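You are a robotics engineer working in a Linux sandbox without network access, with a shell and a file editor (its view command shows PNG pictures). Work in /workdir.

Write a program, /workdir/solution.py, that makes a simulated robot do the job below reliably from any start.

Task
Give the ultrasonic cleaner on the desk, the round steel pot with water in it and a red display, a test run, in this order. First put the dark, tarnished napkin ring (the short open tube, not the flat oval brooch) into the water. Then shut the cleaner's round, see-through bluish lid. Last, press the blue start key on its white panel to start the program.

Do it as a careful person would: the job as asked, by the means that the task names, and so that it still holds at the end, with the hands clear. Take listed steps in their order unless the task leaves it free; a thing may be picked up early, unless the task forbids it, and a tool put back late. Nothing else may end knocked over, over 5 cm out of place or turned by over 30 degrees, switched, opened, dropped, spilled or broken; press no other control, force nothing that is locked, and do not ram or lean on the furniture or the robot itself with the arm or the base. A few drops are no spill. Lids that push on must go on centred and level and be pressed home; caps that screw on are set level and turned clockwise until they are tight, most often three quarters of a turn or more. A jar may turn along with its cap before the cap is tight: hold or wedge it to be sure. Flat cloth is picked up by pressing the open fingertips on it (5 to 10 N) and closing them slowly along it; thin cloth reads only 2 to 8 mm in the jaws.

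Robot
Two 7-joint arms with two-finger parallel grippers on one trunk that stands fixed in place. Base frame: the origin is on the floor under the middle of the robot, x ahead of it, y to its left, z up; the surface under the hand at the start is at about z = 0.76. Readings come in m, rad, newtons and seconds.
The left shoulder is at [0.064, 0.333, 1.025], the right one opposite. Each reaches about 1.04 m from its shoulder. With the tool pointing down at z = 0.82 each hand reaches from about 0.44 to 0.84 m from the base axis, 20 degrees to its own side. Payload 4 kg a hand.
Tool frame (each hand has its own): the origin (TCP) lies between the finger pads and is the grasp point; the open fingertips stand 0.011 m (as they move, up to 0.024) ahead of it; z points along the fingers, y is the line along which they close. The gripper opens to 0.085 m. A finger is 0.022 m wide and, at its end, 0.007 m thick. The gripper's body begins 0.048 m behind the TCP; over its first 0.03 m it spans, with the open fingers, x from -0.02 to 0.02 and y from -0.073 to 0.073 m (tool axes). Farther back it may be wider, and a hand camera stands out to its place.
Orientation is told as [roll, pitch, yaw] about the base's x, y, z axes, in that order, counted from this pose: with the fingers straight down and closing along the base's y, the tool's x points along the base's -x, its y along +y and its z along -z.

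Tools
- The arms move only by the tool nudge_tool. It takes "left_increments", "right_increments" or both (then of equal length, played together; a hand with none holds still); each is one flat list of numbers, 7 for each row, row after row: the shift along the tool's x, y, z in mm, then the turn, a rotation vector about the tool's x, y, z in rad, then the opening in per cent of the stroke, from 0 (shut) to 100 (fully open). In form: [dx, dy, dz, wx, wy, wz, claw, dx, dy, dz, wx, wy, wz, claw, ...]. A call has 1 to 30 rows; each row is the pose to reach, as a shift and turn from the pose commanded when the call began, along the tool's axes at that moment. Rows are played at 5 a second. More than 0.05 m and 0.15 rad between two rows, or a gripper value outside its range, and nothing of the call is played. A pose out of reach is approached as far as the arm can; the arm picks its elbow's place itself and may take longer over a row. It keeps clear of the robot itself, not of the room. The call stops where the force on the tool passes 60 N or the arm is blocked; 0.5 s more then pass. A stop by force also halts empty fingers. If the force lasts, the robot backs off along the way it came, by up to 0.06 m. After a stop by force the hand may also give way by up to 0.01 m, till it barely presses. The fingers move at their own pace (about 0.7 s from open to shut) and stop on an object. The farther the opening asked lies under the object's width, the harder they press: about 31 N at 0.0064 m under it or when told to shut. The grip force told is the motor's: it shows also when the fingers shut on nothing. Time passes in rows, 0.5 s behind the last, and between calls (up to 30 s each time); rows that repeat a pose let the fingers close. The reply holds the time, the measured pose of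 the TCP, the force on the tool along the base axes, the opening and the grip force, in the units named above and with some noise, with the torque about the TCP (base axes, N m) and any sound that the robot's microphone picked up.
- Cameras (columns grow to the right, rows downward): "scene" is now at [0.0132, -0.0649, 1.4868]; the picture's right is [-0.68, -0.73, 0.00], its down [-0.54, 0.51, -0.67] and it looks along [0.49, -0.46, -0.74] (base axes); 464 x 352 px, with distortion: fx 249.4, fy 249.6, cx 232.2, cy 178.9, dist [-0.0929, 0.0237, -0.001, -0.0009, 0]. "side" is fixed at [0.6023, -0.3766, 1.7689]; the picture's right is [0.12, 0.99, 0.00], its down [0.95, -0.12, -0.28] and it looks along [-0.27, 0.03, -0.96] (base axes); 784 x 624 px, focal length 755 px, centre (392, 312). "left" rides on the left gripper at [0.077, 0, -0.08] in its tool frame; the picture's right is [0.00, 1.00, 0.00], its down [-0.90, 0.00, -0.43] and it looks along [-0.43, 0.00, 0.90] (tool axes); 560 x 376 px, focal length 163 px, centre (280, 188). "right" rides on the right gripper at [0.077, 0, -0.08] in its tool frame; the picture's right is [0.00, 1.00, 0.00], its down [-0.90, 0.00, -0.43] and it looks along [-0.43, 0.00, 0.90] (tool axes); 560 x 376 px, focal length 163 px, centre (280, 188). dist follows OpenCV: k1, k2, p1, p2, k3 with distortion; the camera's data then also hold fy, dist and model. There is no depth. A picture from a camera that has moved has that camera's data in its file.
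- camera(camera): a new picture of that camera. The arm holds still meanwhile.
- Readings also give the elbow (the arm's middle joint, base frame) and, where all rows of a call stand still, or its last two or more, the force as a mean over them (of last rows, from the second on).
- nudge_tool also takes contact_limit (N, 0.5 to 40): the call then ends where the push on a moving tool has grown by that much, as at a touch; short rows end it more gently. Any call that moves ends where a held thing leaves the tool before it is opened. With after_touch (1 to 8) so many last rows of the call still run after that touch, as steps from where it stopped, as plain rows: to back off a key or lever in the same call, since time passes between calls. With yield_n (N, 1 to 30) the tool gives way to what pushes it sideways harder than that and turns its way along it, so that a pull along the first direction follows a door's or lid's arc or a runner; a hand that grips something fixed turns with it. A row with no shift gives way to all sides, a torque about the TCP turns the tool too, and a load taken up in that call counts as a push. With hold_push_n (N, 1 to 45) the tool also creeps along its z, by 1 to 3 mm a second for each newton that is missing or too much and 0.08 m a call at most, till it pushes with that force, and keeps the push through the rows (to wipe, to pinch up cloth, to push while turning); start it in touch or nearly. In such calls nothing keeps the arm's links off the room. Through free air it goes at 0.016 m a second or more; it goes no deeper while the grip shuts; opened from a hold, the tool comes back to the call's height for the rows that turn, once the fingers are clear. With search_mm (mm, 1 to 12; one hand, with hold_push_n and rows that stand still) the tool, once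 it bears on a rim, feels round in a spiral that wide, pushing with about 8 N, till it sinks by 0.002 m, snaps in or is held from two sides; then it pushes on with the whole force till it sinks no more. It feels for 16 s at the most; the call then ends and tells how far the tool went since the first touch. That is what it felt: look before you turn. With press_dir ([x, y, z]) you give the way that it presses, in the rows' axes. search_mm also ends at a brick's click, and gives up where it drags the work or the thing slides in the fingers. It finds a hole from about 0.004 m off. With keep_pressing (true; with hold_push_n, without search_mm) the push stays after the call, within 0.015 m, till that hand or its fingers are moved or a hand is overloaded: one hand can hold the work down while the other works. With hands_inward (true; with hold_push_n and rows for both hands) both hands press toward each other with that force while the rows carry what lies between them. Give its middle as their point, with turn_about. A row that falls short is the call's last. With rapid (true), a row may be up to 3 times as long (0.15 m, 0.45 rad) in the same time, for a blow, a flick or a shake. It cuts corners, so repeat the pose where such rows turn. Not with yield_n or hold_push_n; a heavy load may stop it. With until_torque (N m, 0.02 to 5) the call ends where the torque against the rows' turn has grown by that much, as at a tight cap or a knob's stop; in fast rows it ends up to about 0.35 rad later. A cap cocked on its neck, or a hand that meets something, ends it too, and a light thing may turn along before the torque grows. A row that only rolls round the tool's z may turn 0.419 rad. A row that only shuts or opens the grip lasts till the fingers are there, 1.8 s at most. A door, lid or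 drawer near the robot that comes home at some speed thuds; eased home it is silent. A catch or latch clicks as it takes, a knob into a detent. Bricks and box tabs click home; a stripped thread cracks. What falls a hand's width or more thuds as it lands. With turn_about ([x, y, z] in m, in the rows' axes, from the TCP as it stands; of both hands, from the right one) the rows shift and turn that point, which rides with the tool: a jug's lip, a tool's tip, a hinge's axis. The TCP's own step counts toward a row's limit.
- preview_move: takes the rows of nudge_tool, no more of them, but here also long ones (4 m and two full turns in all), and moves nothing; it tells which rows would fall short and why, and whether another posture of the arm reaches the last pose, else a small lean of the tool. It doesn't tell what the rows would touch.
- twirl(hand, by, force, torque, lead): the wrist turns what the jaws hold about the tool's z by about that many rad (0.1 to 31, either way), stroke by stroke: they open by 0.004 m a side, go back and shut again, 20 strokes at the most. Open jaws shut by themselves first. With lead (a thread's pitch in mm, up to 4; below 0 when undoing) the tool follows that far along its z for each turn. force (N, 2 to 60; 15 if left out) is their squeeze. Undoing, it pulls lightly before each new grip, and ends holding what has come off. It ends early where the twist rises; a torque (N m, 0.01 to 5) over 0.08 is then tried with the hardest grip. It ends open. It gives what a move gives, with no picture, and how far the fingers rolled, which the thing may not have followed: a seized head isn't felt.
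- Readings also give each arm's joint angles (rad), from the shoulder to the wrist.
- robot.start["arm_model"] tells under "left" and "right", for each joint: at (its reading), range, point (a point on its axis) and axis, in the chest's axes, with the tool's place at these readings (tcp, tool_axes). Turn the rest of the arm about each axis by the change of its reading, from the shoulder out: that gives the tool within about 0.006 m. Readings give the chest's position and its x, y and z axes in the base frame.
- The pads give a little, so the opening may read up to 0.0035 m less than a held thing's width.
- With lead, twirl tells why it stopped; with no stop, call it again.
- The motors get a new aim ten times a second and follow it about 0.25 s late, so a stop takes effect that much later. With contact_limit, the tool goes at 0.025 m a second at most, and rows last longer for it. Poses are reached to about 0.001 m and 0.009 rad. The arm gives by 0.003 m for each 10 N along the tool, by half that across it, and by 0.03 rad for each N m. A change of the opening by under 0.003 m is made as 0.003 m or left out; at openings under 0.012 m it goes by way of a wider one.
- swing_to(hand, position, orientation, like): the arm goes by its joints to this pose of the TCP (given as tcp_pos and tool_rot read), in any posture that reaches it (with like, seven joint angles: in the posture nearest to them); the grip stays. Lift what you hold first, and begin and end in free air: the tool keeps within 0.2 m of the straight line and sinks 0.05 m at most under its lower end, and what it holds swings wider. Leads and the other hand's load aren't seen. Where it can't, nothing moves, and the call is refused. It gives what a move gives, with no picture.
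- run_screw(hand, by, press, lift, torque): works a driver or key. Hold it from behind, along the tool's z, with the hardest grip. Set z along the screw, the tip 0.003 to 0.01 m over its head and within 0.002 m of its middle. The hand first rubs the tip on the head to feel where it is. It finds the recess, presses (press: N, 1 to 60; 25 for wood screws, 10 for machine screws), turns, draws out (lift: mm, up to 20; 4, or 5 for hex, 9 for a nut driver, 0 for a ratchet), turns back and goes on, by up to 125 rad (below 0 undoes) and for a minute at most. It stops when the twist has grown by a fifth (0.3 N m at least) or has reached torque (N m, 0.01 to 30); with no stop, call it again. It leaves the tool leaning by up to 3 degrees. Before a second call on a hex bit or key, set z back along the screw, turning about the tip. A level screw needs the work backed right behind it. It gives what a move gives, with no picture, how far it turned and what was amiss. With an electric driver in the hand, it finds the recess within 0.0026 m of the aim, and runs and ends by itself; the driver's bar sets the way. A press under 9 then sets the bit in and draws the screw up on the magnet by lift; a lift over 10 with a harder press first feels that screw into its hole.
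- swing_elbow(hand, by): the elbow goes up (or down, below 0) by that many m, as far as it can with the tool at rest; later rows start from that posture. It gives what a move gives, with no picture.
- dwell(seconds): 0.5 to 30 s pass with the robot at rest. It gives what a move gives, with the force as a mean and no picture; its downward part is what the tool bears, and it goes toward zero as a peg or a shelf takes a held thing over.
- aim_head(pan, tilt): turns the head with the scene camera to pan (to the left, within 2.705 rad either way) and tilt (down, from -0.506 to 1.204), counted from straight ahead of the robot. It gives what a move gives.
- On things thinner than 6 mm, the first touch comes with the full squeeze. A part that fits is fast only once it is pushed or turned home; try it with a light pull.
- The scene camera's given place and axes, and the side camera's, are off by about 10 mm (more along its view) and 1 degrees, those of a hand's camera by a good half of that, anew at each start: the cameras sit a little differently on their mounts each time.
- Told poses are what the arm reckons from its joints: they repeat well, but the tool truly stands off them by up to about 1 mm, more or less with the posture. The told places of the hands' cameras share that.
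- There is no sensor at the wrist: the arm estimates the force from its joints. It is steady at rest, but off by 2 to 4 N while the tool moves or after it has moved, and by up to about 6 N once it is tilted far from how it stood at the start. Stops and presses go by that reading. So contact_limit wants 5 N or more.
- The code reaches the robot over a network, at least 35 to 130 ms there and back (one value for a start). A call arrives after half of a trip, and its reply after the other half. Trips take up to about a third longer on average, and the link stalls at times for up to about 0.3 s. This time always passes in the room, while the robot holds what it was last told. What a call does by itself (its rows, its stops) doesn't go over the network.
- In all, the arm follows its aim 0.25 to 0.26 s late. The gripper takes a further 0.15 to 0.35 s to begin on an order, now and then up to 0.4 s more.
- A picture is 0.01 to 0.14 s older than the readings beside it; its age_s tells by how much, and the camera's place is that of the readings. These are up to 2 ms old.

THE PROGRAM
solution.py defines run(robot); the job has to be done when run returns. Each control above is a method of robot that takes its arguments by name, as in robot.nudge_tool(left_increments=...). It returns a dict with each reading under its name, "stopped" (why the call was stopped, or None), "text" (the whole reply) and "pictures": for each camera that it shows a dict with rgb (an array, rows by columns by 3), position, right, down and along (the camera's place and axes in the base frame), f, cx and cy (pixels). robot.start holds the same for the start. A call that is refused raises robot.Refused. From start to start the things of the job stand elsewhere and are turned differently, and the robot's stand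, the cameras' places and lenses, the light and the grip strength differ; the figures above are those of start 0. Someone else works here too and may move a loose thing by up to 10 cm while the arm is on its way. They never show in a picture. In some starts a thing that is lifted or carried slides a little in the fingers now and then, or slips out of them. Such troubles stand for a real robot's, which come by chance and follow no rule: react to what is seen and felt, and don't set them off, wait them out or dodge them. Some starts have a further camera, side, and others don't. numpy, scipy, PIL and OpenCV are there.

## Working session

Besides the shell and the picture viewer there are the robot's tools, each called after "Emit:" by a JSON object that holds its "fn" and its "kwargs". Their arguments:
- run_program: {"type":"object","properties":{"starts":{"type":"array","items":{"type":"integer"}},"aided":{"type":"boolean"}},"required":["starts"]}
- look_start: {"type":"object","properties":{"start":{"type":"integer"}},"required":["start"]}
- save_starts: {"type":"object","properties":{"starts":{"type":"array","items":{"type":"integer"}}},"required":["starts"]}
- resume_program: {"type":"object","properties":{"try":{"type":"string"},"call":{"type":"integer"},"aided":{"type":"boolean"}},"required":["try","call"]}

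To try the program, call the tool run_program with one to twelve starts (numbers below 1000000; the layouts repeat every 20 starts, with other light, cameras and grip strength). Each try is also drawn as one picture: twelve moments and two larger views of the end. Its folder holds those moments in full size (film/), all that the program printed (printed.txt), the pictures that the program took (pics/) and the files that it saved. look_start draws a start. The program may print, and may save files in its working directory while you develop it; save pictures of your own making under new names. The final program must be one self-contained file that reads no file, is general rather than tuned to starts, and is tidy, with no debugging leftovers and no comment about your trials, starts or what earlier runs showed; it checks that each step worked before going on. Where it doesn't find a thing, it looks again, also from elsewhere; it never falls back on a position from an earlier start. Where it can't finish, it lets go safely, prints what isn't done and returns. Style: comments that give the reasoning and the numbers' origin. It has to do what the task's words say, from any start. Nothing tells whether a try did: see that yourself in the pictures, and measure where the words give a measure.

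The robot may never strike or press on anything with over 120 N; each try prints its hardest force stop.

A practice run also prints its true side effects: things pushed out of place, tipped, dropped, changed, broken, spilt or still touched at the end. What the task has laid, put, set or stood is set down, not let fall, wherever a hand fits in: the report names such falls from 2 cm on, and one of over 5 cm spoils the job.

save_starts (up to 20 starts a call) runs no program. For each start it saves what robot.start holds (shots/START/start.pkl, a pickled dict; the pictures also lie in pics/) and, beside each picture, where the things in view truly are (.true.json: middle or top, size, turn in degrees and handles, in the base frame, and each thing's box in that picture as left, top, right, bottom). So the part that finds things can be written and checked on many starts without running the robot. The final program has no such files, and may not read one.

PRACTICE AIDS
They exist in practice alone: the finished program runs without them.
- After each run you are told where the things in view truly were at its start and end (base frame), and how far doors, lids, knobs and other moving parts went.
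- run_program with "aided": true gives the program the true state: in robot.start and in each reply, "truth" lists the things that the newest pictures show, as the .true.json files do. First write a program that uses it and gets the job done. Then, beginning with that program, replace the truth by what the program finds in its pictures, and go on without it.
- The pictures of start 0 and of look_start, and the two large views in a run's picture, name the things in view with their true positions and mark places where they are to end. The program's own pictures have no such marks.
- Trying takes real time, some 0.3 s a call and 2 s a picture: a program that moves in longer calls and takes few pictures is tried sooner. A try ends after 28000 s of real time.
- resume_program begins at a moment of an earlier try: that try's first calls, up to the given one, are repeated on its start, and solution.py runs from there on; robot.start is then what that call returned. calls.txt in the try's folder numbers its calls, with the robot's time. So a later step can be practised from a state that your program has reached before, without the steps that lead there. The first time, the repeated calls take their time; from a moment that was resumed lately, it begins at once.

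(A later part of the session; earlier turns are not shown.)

View /workdir/dev/m.png

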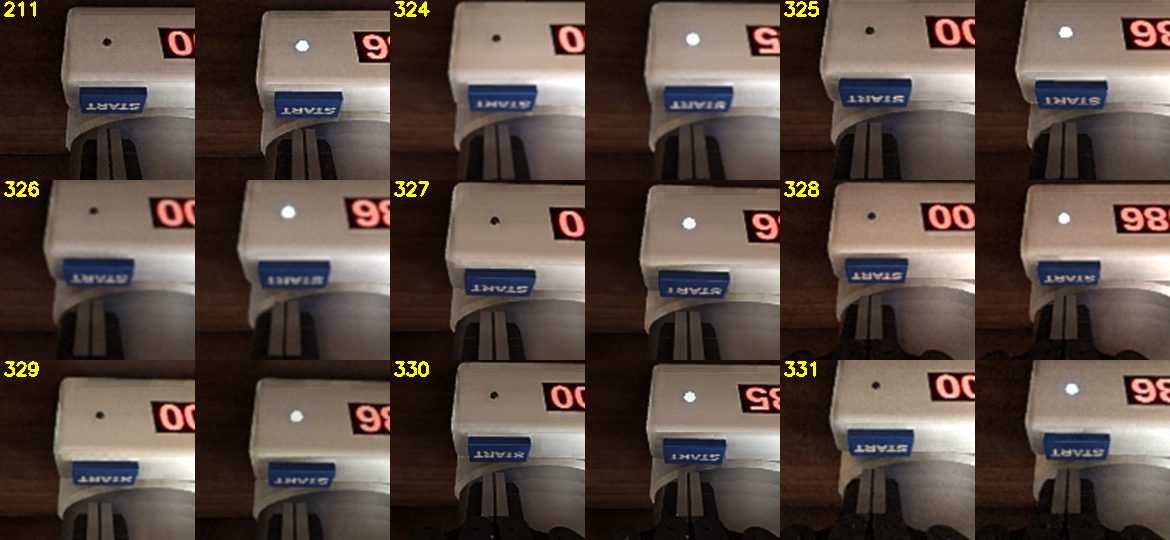

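View /workdir/dev/m1.png

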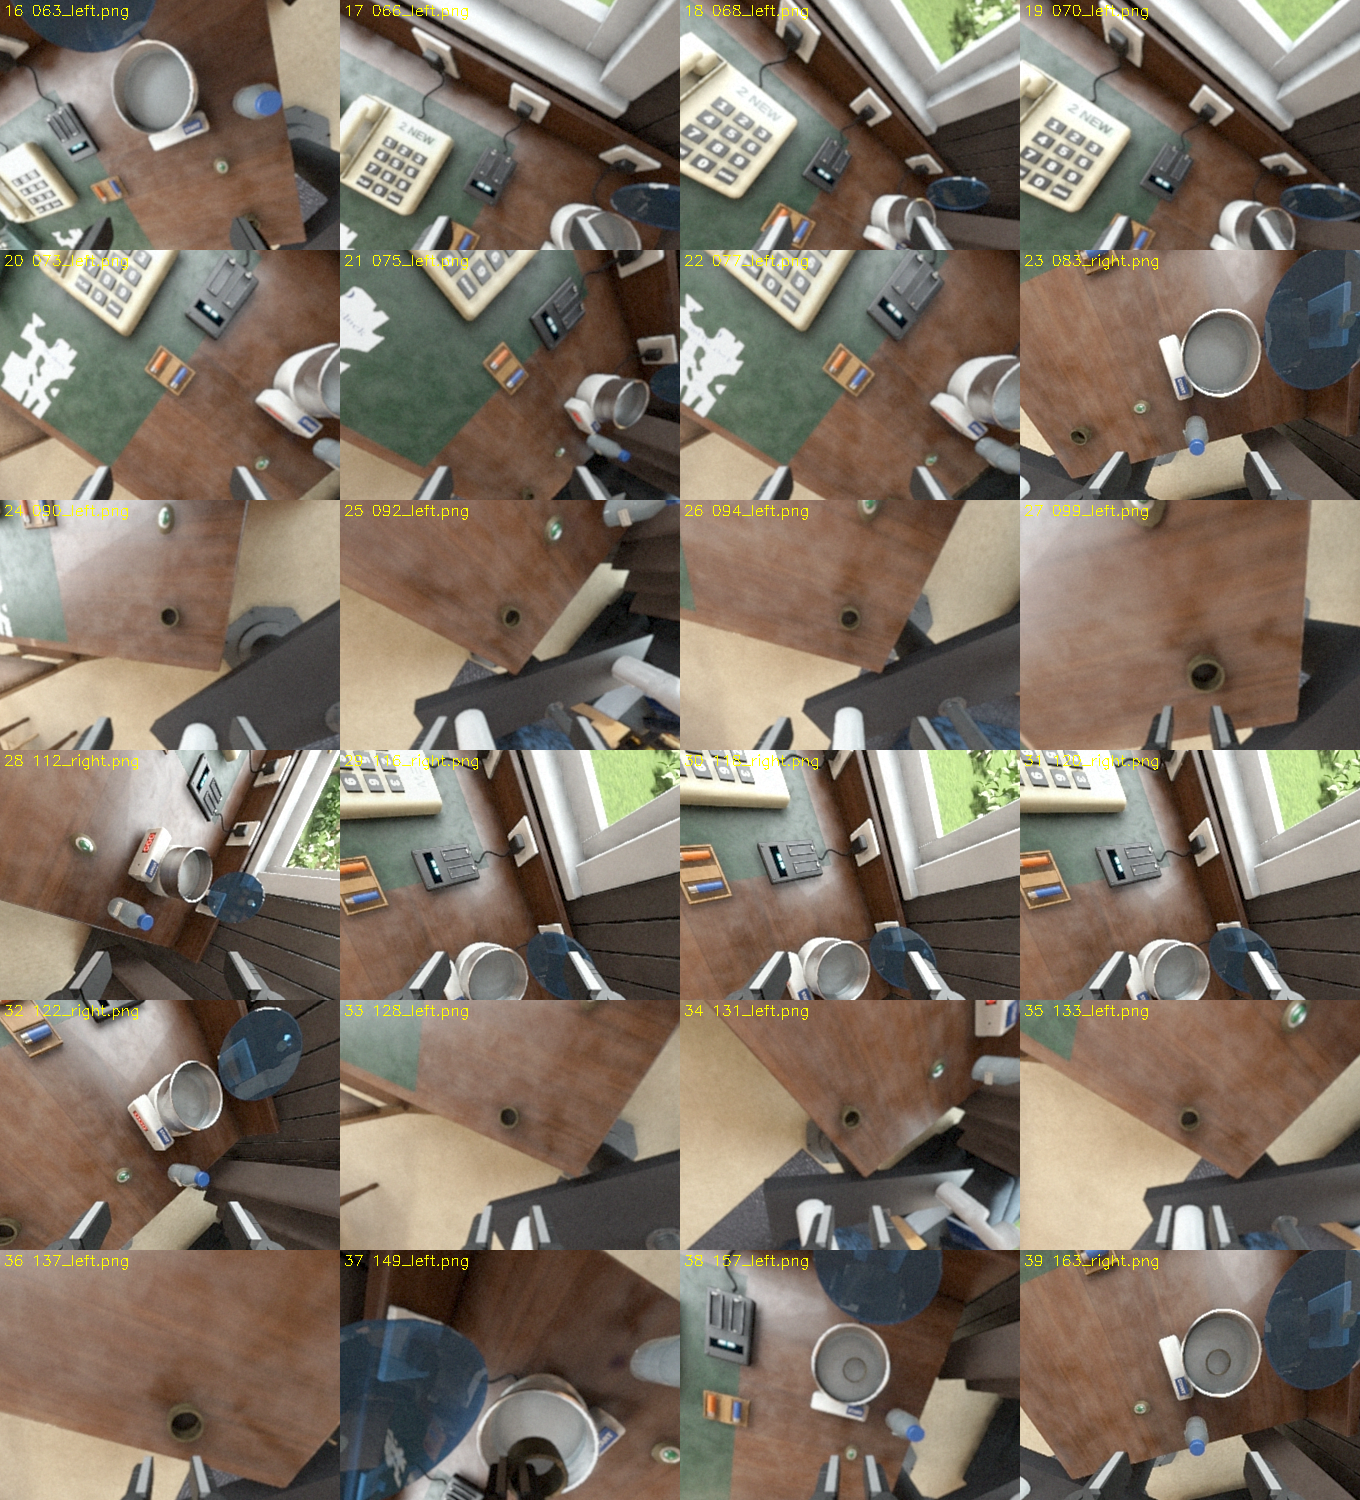

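View /workdir/dev/m2.png

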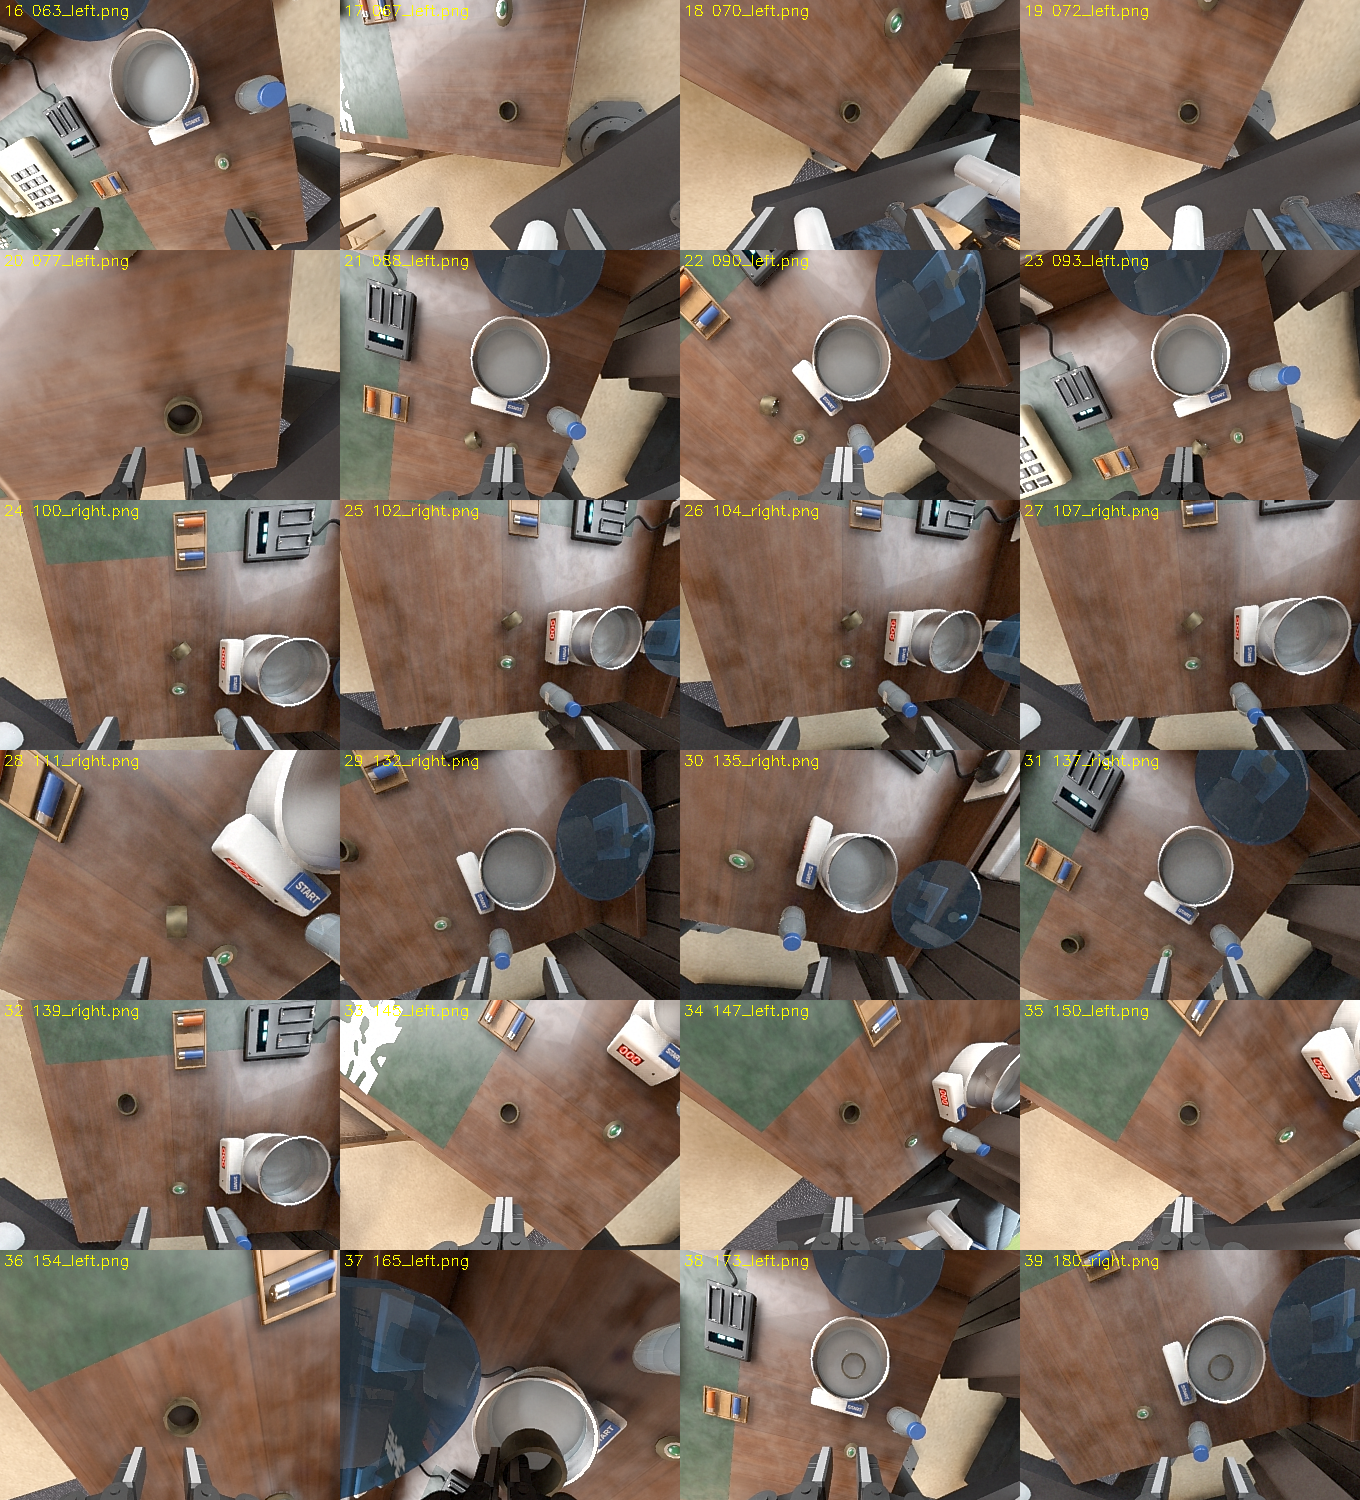

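Emit:
{"fn": "run_program", "kwargs": {"starts": [48213,77041,5162,90507,31339,620414,8816,150229,73358,264190,9905,407732], "aided": false}}

```text
start 48213: the program ran to its end; ended at 281 s after 140 calls; force stops 0; side effects: none; picture: runs/032_start48213/film.png
truly, at the start (base frame, m): napkin ring middle [0.652, 0.297, 0.773], turned 65.0 degrees; ultrasonic bath top [0.731, -0.01, 0.825], turned -135.0 degrees; ultrasonic cleaner lid middle [0.791, -0.07, 0.954], turned to 105.0 degrees (shut 0.0, open 105.0); ultrasonic cleaner start key middle [0.653, 0.023, 0.823], slid to -0.0 (shut 0.0, open 0.003); silver cleaner cap middle [0.572, -0.056, 0.881], turned -135.0 degrees; silver cleaner bottle middle [0.572, -0.056, 0.823], turned -135.0 degrees; brooch middle [0.547, 0.089, 0.767], turned 135.0 degrees; ultrasonic cleaner middle [0.719, 0.002, 0.823], turned -135.0 degrees
truly, at the end (base frame, m): napkin ring middle [0.731, -0.007, 0.838], turned 110.0 degrees; ultrasonic bath top [0.73, -0.01, 0.825], turned -135.0 degrees; ultrasonic cleaner lid middle [0.729, -0.009, 0.89], turned to -0.0 degrees (shut 0.0, open 105.0); ultrasonic cleaner start key middle [0.653, 0.022, 0.823], slid to -0.0 (shut 0.0, open 0.003); silver cleaner cap middle [0.572, -0.056, 0.881], turned -135.0 degrees; silver cleaner bottle middle [0.572, -0.056, 0.823], turned -135.0 degrees
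truly, parts that move: ultrasonic cleaner lid turns from 0 (shut) to 105 (open) degrees: 105 at the start, -0 to 105 on the way, -0 at the end; ultrasonic cleaner start key slides from 0 (shut) to 3 (open) mm: -0 at the start, -0 to 1.7 on the way, -0 at the end; telephone key erase slides from 0 (shut) to 3 (open) mm: -0 at the start, -0 to -0 on the way, -0 at the end; telephone key zero slides from 0 (shut) to 3 (open) mm: -0 at the start, -0 to -0 on the way, -0 at the end; telephone key six slides from 0 (shut) to 3 (open) mm: -0 at the start, -0 to -0 on the way, -0 at the end; telephone key three slides from 0 (shut) to 3 (open) mm: -0 at the start, -0 to -0 on the way, -0 at the end
The ring could not be taken where it was seen; looking again.
The ring is in the water, the lid is shut and the cleaner is running.

start 77041: the program ran to its end; ended at 238 s after 110 calls; force stops 0; side effects: none; picture: runs/032_start77041/film.png
truly, at the start (base frame, m): napkin ring middle [0.595, -0.025, 0.773], turned -124.0 degrees; ultrasonic bath top [0.731, -0.081, 0.825], turned -135.0 degrees; ultrasonic cleaner lid middle [0.791, -0.141, 0.954], turned to 105.0 degrees (shut 0.0, open 105.0); ultrasonic cleaner start key middle [0.653, -0.048, 0.823], slid to -0.0 (shut 0.0, open 0.003); silver cleaner cap middle [0.572, -0.127, 0.881], turned -135.0 degrees; silver cleaner bottle middle [0.572, -0.127, 0.823], turned -135.0 degrees; brooch middle [0.547, 0.018, 0.767], turned 135.0 degrees; ultrasonic cleaner middle [0.719, -0.069, 0.823], turned -135.0 degrees
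truly, at the end (base frame, m): napkin ring middle [0.738, -0.094, 0.838], turned 167.0 degrees; ultrasonic bath top [0.731, -0.081, 0.825], turned -135.0 degrees; ultrasonic cleaner lid middle [0.73, -0.08, 0.89], turned to -0.0 degrees (shut 0.0, open 105.0); ultrasonic cleaner start key middle [0.653, -0.049, 0.823], slid to -0.0 (shut 0.0, open 0.003); silver cleaner cap middle [0.572, -0.127, 0.881], turned -135.0 degrees; silver cleaner bottle middle [0.572, -0.127, 0.823], turned -135.0 degrees
truly, parts that move: ultrasonic cleaner lid turns from 0 (shut) to 105 (open) degrees: 105 at the start, -0 to 105 on the way, -0 at the end; ultrasonic cleaner start key slides from 0 (shut) to 3 (open) mm: -0 at the start, -0 to 2.4 on the way, -0 at the end; desk right side top drawer slides from 0 (shut) to 449 (open) mm: 0 at the start, 0 to 0 on the way, 0 at the end
The ring could not be taken where it was seen; looking again.
The ring is in the water, the lid is shut and the cleaner is running.

start 5162: the program ran to its end; ended at 287 s after 140 calls; force stops 0; side effects: none; picture: runs/032_start5162/film.png
truly, at the start (base frame, m): napkin ring middle [0.703, 0.335, 0.773], turned -149.0 degrees; ultrasonic bath top [0.731, -0.01, 0.825], turned -135.0 degrees; ultrasonic cleaner lid middle [0.791, -0.07, 0.954], turned to 105.0 degrees (shut 0.0, open 105.0); ultrasonic cleaner start key middle [0.653, 0.023, 0.823], slid to -0.0 (shut 0.0, open 0.003); silver cleaner cap middle [0.572, -0.056, 0.881], turned -135.0 degrees; silver cleaner bottle middle [0.572, -0.056, 0.823], turned -135.0 degrees; brooch middle [0.547, 0.089, 0.767], turned 135.0 degrees
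truly, at the end (base frame, m): napkin ring middle [0.731, -0.01, 0.838], turned 113.0 degrees; ultrasonic bath top [0.731, -0.01, 0.825], turned -135.0 degrees; ultrasonic cleaner lid middle [0.73, -0.008, 0.89], turned to -0.0 degrees (shut 0.0, open 105.0); ultrasonic cleaner start key middle [0.653, 0.022, 0.823], slid to -0.0 (shut 0.0, open 0.003); silver cleaner cap middle [0.572, -0.056, 0.881], turned -135.0 degrees; silver cleaner bottle middle [0.572, -0.056, 0.823], turned -135.0 degrees
truly, parts that move: ultrasonic cleaner lid turns from 0 (shut) to 105 (open) degrees: 105 at the start, -0 to 105 on the way, -0 at the end; ultrasonic cleaner start key slides from 0 (shut) to 3 (open) mm: -0 at the start, -0 to 1.6 on the way, -0 at the end; telephone key erase slides from 0 (shut) to 3 (open) mm: -0 at the start, -0 to -0 on the way, -0 at the end; telephone key nine slides from 0 (shut) to 3 (open) mm: -0 at the start, -0 to -0 on the way, -0 at the end; telephone key six slides from 0 (shut) to 3 (open) mm: -0 at the start, -0 to -0 on the way, -0 at the end; telephone key zero slides from 0 (shut) to 3 (open) mm: -0 at the start, -0 to -0 on the way, -0 at the end; telephone key three slides from 0 (shut) to 3 (open) mm: -0 at the start, -0 to -0 on the way, -0 at the end; telephone key play slides from 0 (shut) to 3 (open) mm: -0 at the start, -0 to -0 on the way, -0 at the end
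The ring could not be taken where it was seen; looking again.
The ring is in the water, the lid is shut and the cleaner is running.

start 90507: the program ran to its end; ended at 190 s after 100 calls; force stops 0; side effects: none; picture: runs/032_start90507/film.png
truly, at the start (base frame, m): napkin ring middle [0.469, -0.108, 0.773], turned -35.0 degrees; ultrasonic bath top [0.46, -0.474, 0.825], turned -180.0 degrees; ultrasonic cleaner lid middle [0.46, -0.559, 0.954], turned to 105.0 degrees (shut 0.0, open 105.0); ultrasonic cleaner start key middle [0.428, -0.396, 0.823], slid to -0.0 (shut 0.0, open 0.003); silver cleaner cap middle [0.315, -0.394, 0.881], turned -180.0 degrees; silver cleaner bottle middle [0.315, -0.394, 0.823], turned -180.0 degrees; ultrasonic cleaner middle [0.46, -0.457, 0.823], turned -180.0 degrees; brooch middle [0.4, -0.274, 0.767], turned 90.0 degrees; ultrasonic cleaner plug middle [0.46, -0.662, 0.827], turned -180.0 degrees; ultrasonic cleaner cord middle [0.454, -0.598, 0.769]
truly, at the end (base frame, m): napkin ring middle [0.449, -0.467, 0.838], turned 6.0 degrees; ultrasonic bath top [0.461, -0.474, 0.825], turned 180.0 degrees; ultrasonic cleaner lid middle [0.461, -0.472, 0.89], turned to -0.0 degrees (shut 0.0, open 105.0); ultrasonic cleaner start key middle [0.429, -0.396, 0.823], slid to -0.0 (shut 0.0, open 0.003); silver cleaner cap middle [0.315, -0.394, 0.881], turned -180.0 degrees; brooch middle [0.4, -0.274, 0.767], turned 90.0 degrees; silver cleaner bottle middle [0.315, -0.394, 0.823], turned -180.0 degrees; ultrasonic cleaner middle [0.461, -0.457, 0.823], turned 180.0 degrees
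truly, parts that move: ultrasonic cleaner lid turns from 0 (shut) to 105 (open) degrees: 105 at the start, -0 to 105 on the way, -0 at the end; ultrasonic cleaner start key slides from 0 (shut) to 3 (open) mm: -0 at the start, -0 to 2.6 on the way, -0 at the end; telephone key erase slides from 0 (shut) to 3 (open) mm: -0 at the start, -0 to -0 on the way, -0 at the end; telephone key nine slides from 0 (shut) to 3 (open) mm: -0 at the start, -0 to -0 on the way, -0 at the end; telephone key six slides from 0 (shut) to 3 (open) mm: -0 at the start, -0 to -0 on the way, -0 at the end; telephone key zero slides from 0 (shut) to 3 (open) mm: -0 at the start, -0 to -0 on the way, -0 at the end; desk right side top drawer slides from 0 (shut) to 449 (open) mm: 0 at the start, 0 to 0 on the way, 0 at the end
The ring is in the water, the lid is shut and the cleaner is running.

start 31339: the program ran to its end; ended at 209 s after 92 calls; force stops 0; side effects: none; picture: runs/032_start31339/film.png
truly, at the start (base frame, m): napkin ring middle [0.4, 0.098, 0.773], turned -26.0 degrees; ultrasonic bath top [0.696, -0.116, 0.825], turned -135.0 degrees; ultrasonic cleaner lid middle [0.756, -0.176, 0.954], turned to 105.0 degrees (shut 0.0, open 105.0); ultrasonic cleaner start key middle [0.618, -0.083, 0.823], slid to -0.0 (shut 0.0, open 0.003); silver cleaner cap middle [0.537, -0.162, 0.881], turned -135.0 degrees; brooch middle [0.512, -0.017, 0.767], turned 135.0 degrees; silver cleaner bottle middle [0.537, -0.162, 0.823], turned -135.0 degrees; ultrasonic cleaner middle [0.684, -0.104, 0.823], turned -135.0 degrees; rechargeable cell middle [0.747, 0.162, 0.77], turned -135.0 degrees
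truly, at the end (base frame, m): napkin ring middle [0.684, -0.113, 0.838], turned 56.0 degrees; ultrasonic bath top [0.697, -0.115, 0.825], turned -135.0 degrees; ultrasonic cleaner lid middle [0.695, -0.114, 0.89], turned to -0.0 degrees (shut 0.0, open 105.0); ultrasonic cleaner start key middle [0.619, -0.083, 0.823], slid to -0.0 (shut 0.0, open 0.003); silver cleaner cap middle [0.537, -0.162, 0.881], turned -135.0 degrees; silver cleaner bottle middle [0.537, -0.162, 0.823], turned -135.0 degrees
truly, parts that move: ultrasonic cleaner lid turns from 0 (shut) to 105 (open) degrees: 105 at the start, -0 to 105 on the way, -0 at the end; ultrasonic cleaner start key slides from 0 (shut) to 3 (open) mm: -0 at the start, -0 to 1.6 on the way, -0 at the end; desk right side top drawer slides from 0 (shut) to 449 (open) mm: 0 at the start, 0 to 0 on the way, 0 at the end
The ring is in the water, the lid is shut and the cleaner is running.

start 620414: the program ran to its end; ended at 277 s after 139 calls; force stops 0; side effects: none; picture: runs/032_start620414/film.png
truly, at the start (base frame, m): napkin ring middle [0.549, 0.151, 0.773], turned -91.0 degrees; ultrasonic bath top [0.767, -0.045, 0.825], turned -135.0 degrees; ultrasonic cleaner lid middle [0.827, -0.105, 0.954], turned to 105.0 degrees (shut 0.0, open 105.0); ultrasonic cleaner start key middle [0.689, -0.013, 0.823], slid to -0.0 (shut 0.0, open 0.003); silver cleaner cap middle [0.607, -0.091, 0.881], turned -135.0 degrees; silver cleaner bottle middle [0.607, -0.091, 0.823], turned -135.0 degrees; brooch middle [0.583, 0.054, 0.767], turned 135.0 degrees
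truly, at the end (base frame, m): napkin ring middle [0.777, -0.042, 0.838], turned -149.0 degrees; ultrasonic bath top [0.767, -0.045, 0.825], turned -135.0 degrees; ultrasonic cleaner lid middle [0.765, -0.044, 0.89], turned to -0.0 degrees (shut 0.0, open 105.0); ultrasonic cleaner start key middle [0.689, -0.013, 0.823], slid to -0.0 (shut 0.0, open 0.003); silver cleaner cap middle [0.607, -0.091, 0.881], turned -135.0 degrees; silver cleaner bottle middle [0.607, -0.091, 0.823], turned -135.0 degrees
truly, parts that move: ultrasonic cleaner lid turns from 0 (shut) to 105 (open) degrees: 105 at the start, -0 to 105 on the way, -0 at the end; ultrasonic cleaner start key slides from 0 (shut) to 3 (open) mm: -0 at the start, -0 to 1.4 on the way, -0 at the end; telephone key erase slides from 0 (shut) to 3 (open) mm: -0 at the start, -0 to -0 on the way, -0 at the end; telephone key nine slides from 0 (shut) to 3 (open) mm: -0 at the start, -0 to -0 on the way, -0 at the end; telephone key six slides from 0 (shut) to 3 (open) mm: -0 at the start, -0 to -0 on the way, -0 at the end; telephone key zero slides from 0 (shut) to 3 (open) mm: -0 at the start, -0 to -0 on the way, -0 at the end; telephone key three slides from 0 (shut) to 3 (open) mm: -0 at the start, -0 to -0 on the way, -0 at the end; desk right side top drawer slides from 0 (shut) to 449 (open) mm: 0 at the start, 0 to 0 on the way, 0 at the end
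The ring could not be taken where it was seen; looking again.
The ring is in the water, the lid is shut and the cleaner is running.

start 8816: the program ran to its end; ended at 219 s after 110 calls; force stops 0; side effects: none; picture: runs/032_start8816/film.png
truly, at the start (base frame, m): napkin ring middle [0.535, 0.098, 0.773], turned -62.0 degrees; ultrasonic bath top [0.731, -0.081, 0.825], turned -135.0 degrees; ultrasonic cleaner lid middle [0.791, -0.141, 0.954], turned to 105.0 degrees (shut 0.0, open 105.0); ultrasonic cleaner start key middle [0.653, -0.048, 0.823], slid to -0.0 (shut 0.0, open 0.003); silver cleaner cap middle [0.572, -0.127, 0.881], turned -135.0 degrees; brooch middle [0.547, 0.018, 0.767], turned 135.0 degrees; silver cleaner bottle middle [0.572, -0.127, 0.823], turned -135.0 degrees
truly, at the end (base frame, m): napkin ring middle [0.738, -0.093, 0.838], turned -79.0 degrees; ultrasonic bath top [0.731, -0.081, 0.825], turned -135.0 degrees; ultrasonic cleaner lid middle [0.729, -0.079, 0.89], turned to -0.0 degrees (shut 0.0, open 105.0); ultrasonic cleaner start key middle [0.653, -0.048, 0.823], slid to -0.0 (shut 0.0, open 0.003); silver cleaner cap middle [0.572, -0.127, 0.881], turned -135.0 degrees; silver cleaner bottle middle [0.572, -0.127, 0.823], turned -135.0 degrees
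truly, parts that move: ultrasonic cleaner lid turns from 0 (shut) to 105 (open) degrees: 105 at the start, -0 to 105 on the way, -0 at the end; ultrasonic cleaner start key slides from 0 (shut) to 3 (open) mm: -0 at the start, -0 to 1.5 on the way, -0 at the end; desk right side top drawer slides from 0 (shut) to 449 (open) mm: 0 at the start, 0 to 0 on the way, 0 at the end; telephone key erase slides from 0 (shut) to 3 (open) mm: -0 at the start, -0 to -0 on the way, -0 at the end; telephone key nine slides from 0 (shut) to 3 (open) mm: -0 at the start, -0 to -0 on the way, -0 at the end
The ring could not be taken where it was seen; looking again.
The ring is in the water, the lid is shut and the cleaner is running.

start 150229: the program ran to its end; ended at 199 s after 99 calls; force stops 0; side effects: none; picture: runs/032_start150229/film.png
truly, at the start (base frame, m): napkin ring middle [0.507, -0.224, 0.773], turned 78.0 degrees; ultrasonic bath top [0.46, -0.474, 0.825], turned -180.0 degrees; ultrasonic cleaner lid middle [0.46, -0.559, 0.954], turned to 105.0 degrees (shut 0.0, open 105.0); ultrasonic cleaner start key middle [0.428, -0.396, 0.823], slid to -0.0 (shut 0.0, open 0.003); silver cleaner cap middle [0.315, -0.394, 0.881], turned -180.0 degrees; silver cleaner bottle middle [0.315, -0.394, 0.823], turned -180.0 degrees; ultrasonic cleaner middle [0.46, -0.457, 0.823], turned -180.0 degrees; ultrasonic cleaner plug middle [0.46, -0.662, 0.827], turned -180.0 degrees; brooch middle [0.4, -0.274, 0.767], turned 90.0 degrees; ultrasonic cleaner cord middle [0.454, -0.598, 0.769]
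truly, at the end (base frame, m): napkin ring middle [0.454, -0.463, 0.838], turned 64.0 degrees; ultrasonic bath top [0.461, -0.474, 0.825], turned -179.0 degrees; ultrasonic cleaner lid middle [0.461, -0.472, 0.89], turned to -0.0 degrees (shut 0.0, open 105.0); ultrasonic cleaner start key middle [0.427, -0.397, 0.823], slid to -0.0 (shut 0.0, open 0.003); silver cleaner cap middle [0.315, -0.394, 0.881], turned -180.0 degrees; brooch middle [0.4, -0.274, 0.767], turned 90.0 degrees; silver cleaner bottle middle [0.315, -0.394, 0.823], turned -180.0 degrees; ultrasonic cleaner middle [0.461, -0.457, 0.823], turned -179.0 degrees
truly, parts that move: ultrasonic cleaner lid turns from 0 (shut) to 105 (open) degrees: 105 at the start, -0 to 105 on the way, -0 at the end; ultrasonic cleaner start key slides from 0 (shut) to 3 (open) mm: -0 at the start, -0 to 2.4 on the way, -0 at the end; telephone key erase slides from 0 (shut) to 3 (open) mm: -0 at the start, -0 to -0 on the way, -0 at the end; telephone key nine slides from 0 (shut) to 3 (open) mm: -0 at the start, -0 to -0 on the way, -0 at the end; telephone key six slides from 0 (shut) to 3 (open) mm: -0 at the start, -0 to -0 on the way, -0 at the end; telephone key zero slides from 0 (shut) to 3 (open) mm: -0 at the start, -0 to -0 on the way, -0 at the end; desk right side top drawer slides from 0 (shut) to 449 (open) mm: 0 at the start, 0 to 0 on the way, 0 at the end
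The ring is in the water, the lid is shut and the cleaner is running.

start 73358: the program ran to its end; ended at 248 s after 115 calls; force stops 0; side effects: none; picture: runs/032_start73358/film.png
truly, at the start (base frame, m): napkin ring middle [0.539, 0.24, 0.773], turned 115.0 degrees; ultrasonic bath top [0.696, -0.116, 0.825], turned -135.0 degrees; ultrasonic cleaner lid middle [0.756, -0.176, 0.954], turned to 105.0 degrees (shut 0.0, open 105.0); ultrasonic cleaner start key middle [0.618, -0.083, 0.823], slid to -0.0 (shut 0.0, open 0.003); silver cleaner cap middle [0.537, -0.162, 0.881], turned -135.0 degrees; silver cleaner bottle middle [0.537, -0.162, 0.823], turned -135.0 degrees
truly, at the end (base frame, m): napkin ring middle [0.702, -0.122, 0.838], turned 20.0 degrees; ultrasonic bath top [0.697, -0.115, 0.825], turned -133.0 degrees; ultrasonic cleaner lid middle [0.695, -0.114, 0.89], turned to -0.0 degrees (shut 0.0, open 105.0); ultrasonic cleaner start key middle [0.618, -0.085, 0.823], slid to -0.0 (shut 0.0, open 0.003); silver cleaner cap middle [0.537, -0.162, 0.881], turned -135.0 degrees; silver cleaner bottle middle [0.537, -0.162, 0.823], turned -135.0 degrees
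truly, parts that move: ultrasonic cleaner lid turns from 0 (shut) to 105 (open) degrees: 105 at the start, -0 to 105 on the way, -0 at the end; ultrasonic cleaner start key slides from 0 (shut) to 3 (open) mm: -0 at the start, -0 to 2.2 on the way, -0 at the end; telephone key five slides from 0 (shut) to 3 (open) mm: -0 at the start, -0 to -0 on the way, -0 at the end; telephone key erase slides from 0 (shut) to 3 (open) mm: -0 at the start, -0 to -0 on the way, -0 at the end; telephone key nine slides from 0 (shut) to 3 (open) mm: -0 at the start, -0 to -0 on the way, -0 at the end; telephone key zero slides from 0 (shut) to 3 (open) mm: -0 at the start, -0 to -0 on the way, -0 at the end; desk right side top drawer slides from 0 (shut) to 449 (open) mm: 0 at the start, 0 to 0 on the way, 0 at the end
The ring is in the water, the lid is shut and the cleaner is running.

start 264190: the program ran to its end; ended at 193 s after 101 calls; force stops 0; side effects: none; picture: runs/032_start264190/film.png
truly, at the start (base frame, m): napkin ring middle [0.528, -0.095, 0.773], turned -89.0 degrees; ultrasonic bath top [0.46, -0.474, 0.825], turned 180.0 degrees; ultrasonic cleaner lid middle [0.46, -0.559, 0.954], turned to 105.0 degrees (shut 0.0, open 105.0); ultrasonic cleaner start key middle [0.428, -0.396, 0.823], slid to -0.0 (shut 0.0, open 0.003); silver cleaner cap middle [0.315, -0.394, 0.881], turned 180.0 degrees; silver cleaner bottle middle [0.315, -0.394, 0.823], turned 180.0 degrees; ultrasonic cleaner middle [0.46, -0.458, 0.823], turned 180.0 degrees; brooch middle [0.4, -0.274, 0.767], turned 90.0 degrees; ultrasonic cleaner plug middle [0.46, -0.662, 0.827], turned -180.0 degrees; ultrasonic cleaner cord middle [0.454, -0.599, 0.769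]
truly, at the end (base frame, m): napkin ring middle [0.449, -0.468, 0.838], turned -87.0 degrees; ultrasonic bath top [0.461, -0.474, 0.825], turned -180.0 degrees; ultrasonic cleaner lid middle [0.461, -0.472, 0.89], turned to -0.0 degrees (shut 0.0, open 105.0); ultrasonic cleaner start key middle [0.428, -0.396, 0.823], slid to -0.0 (shut 0.0, open 0.003); silver cleaner cap middle [0.315, -0.394, 0.881], turned 180.0 degrees; brooch middle [0.4, -0.274, 0.767], turned 90.0 degrees; silver cleaner bottle middle [0.315, -0.394, 0.823], turned 180.0 degrees; ultrasonic cleaner middle [0.461, -0.457, 0.823], turned -180.0 degrees
truly, parts that move: ultrasonic cleaner lid turns from 0 (shut) to 105 (open) degrees: 105 at the start, -0 to 105 on the way, -0 at the end; ultrasonic cleaner start key slides from 0 (shut) to 3 (open) mm: -0 at the start, -0 to 2.7 on the way, -0 at the end; telephone key erase slides from 0 (shut) to 3 (open) mm: -0 at the start, -0 to -0 on the way, -0 at the end; telephone key nine slides from 0 (shut) to 3 (open) mm: -0 at the start, -0 to -0 on the way, -0 at the end; telephone key six slides from 0 (shut) to 3 (open) mm: -0 at the start, -0 to -0 on the way, -0 at the end; telephone key zero slides from 0 (shut) to 3 (open) mm: -0 at the start, -0 to -0 on the way, -0 at the end; desk right side top drawer slides from 0 (shut) to 449 (open) mm: 0 at the start, 0 to 0 on the way, 0 at the end
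The ring is in the water, the lid is shut and the cleaner is running.

start 9905: the program ran to its end; ended at 293 s after 139 calls; force stops 0; side effects: none; picture: runs/032_start9905/film.png
truly, at the start (base frame, m): napkin ring middle [0.389, 0.181, 0.773], turned 42.0 degrees; ultrasonic bath top [0.696, -0.045, 0.825], turned -135.0 degrees; ultrasonic cleaner lid middle [0.756, -0.105, 0.954], turned to 105.0 degrees (shut 0.0, open 105.0); ultrasonic cleaner start key middle [0.618, -0.013, 0.823], slid to -0.0 (shut 0.0, open 0.003); silver cleaner cap middle [0.537, -0.091, 0.881], turned -135.0 degrees; silver cleaner bottle middle [0.537, -0.091, 0.823], turned -135.0 degrees; brooch middle [0.512, 0.054, 0.767], turned 135.0 degrees; ultrasonic cleaner middle [0.684, -0.034, 0.823], turned -135.0 degrees
truly, at the end (base frame, m): napkin ring middle [0.689, -0.048, 0.838], turned -63.0 degrees; ultrasonic bath top [0.696, -0.045, 0.825], turned -135.0 degrees; ultrasonic cleaner lid middle [0.694, -0.044, 0.89], turned to -0.0 degrees (shut 0.0, open 105.0); ultrasonic cleaner start key middle [0.618, -0.013, 0.823], slid to -0.0 (shut 0.0, open 0.003); silver cleaner cap middle [0.537, -0.091, 0.881], turned -135.0 degrees; silver cleaner bottle middle [0.537, -0.091, 0.823], turned -135.0 degrees
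truly, parts that move: ultrasonic cleaner lid turns from 0 (shut) to 105 (open) degrees: 105 at the start, -0 to 105 on the way, -0 at the end; ultrasonic cleaner start key slides from 0 (shut) to 3 (open) mm: -0 at the start, -0 to 1.9 on the way, -0 at the end; telephone key erase slides from 0 (shut) to 3 (open) mm: -0 at the start, -0 to -0 on the way, -0 at the end; telephone key nine slides from 0 (shut) to 3 (open) mm: -0 at the start, -0 to -0 on the way, -0 at the end; telephone key six slides from 0 (shut) to 3 (open) mm: -0 at the start, -0 to -0 on the way, -0 at the end; telephone key zero slides from 0 (shut) to 3 (open) mm: -0 at the start, -0 to -0 on the way, -0 at the end; telephone key three slides from 0 (shut) to 3 (open) mm: -0 at the start, -0 to -0 on the way, -0 at the end; desk right side top drawer slides from 0 (shut) to 449 (open) mm: 0 at the start, 0 to 0 on the way, 0 at the end
The ring could not be taken where it was seen; looking again.
The ring is in the water, the lid is shut and the cleaner is running.

start 407732: the program ran to its end; ended at 362 s after 177 calls; force stops 0; side effects: none; picture: runs/032_start407732/film.png
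truly, at the start (base frame, m): napkin ring middle [0.797, 0.088, 0.773], turned 13.0 degrees; ultrasonic bath top [0.731, -0.01, 0.825], turned -135.0 degrees; ultrasonic cleaner lid middle [0.791, -0.07, 0.954], turned to 105.0 degrees (shut 0.0, open 105.0); ultrasonic cleaner start key middle [0.653, 0.023, 0.823], slid to -0.0 (shut 0.0, open 0.003); silver cleaner cap middle [0.572, -0.056, 0.881], turned -135.0 degrees; silver cleaner bottle middle [0.572, -0.056, 0.823], turned -135.0 degrees; brooch middle [0.547, 0.089, 0.767], turned 135.0 degrees
truly, at the end (base frame, m): napkin ring middle [0.736, -0.009, 0.838], turned -147.0 degrees; ultrasonic bath top [0.73, -0.01, 0.825], turned -134.0 degrees; ultrasonic cleaner lid middle [0.728, -0.008, 0.89], turned to -0.0 degrees (shut 0.0, open 105.0); ultrasonic cleaner start key middle [0.652, 0.022, 0.823], slid to -0.0 (shut 0.0, open 0.003); silver cleaner cap middle [0.572, -0.056, 0.881], turned -135.0 degrees; silver cleaner bottle middle [0.572, -0.056, 0.823], turned -135.0 degrees
truly, parts that move: ultrasonic cleaner lid turns from 0 (shut) to 105 (open) degrees: 105 at the start, -0 to 105 on the way, -0 at the end; ultrasonic cleaner start key slides from 0 (shut) to 3 (open) mm: -0 at the start, -0 to 2.6 on the way, -0 at the end; telephone key erase slides from 0 (shut) to 3 (open) mm: -0 at the start, -0 to -0 on the way, -0 at the end; telephone key nine slides from 0 (shut) to 3 (open) mm: -0 at the start, -0 to -0 on the way, -0 at the end; telephone key six slides from 0 (shut) to 3 (open) mm: -0 at the start, -0 to -0 on the way, -0 at the end; telephone key zero slides from 0 (shut) to 3 (open) mm: -0 at the start, -0 to -0 on the way, -0 at the end; telephone key three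 slides from 0 (shut) to 3 (open) mm: -0 at the start, -0 to -0 on the way, -0 at the end; telephone key eight slides from 0 (shut) to 3 (open) mm: -0 at the start, -0 to -0 on the way, -0 at the end
The ring has slipped out of the fingers.
The ring has slipped out of the fingers.
The ring is in the water, the lid is shut and the cleaner is running.
```

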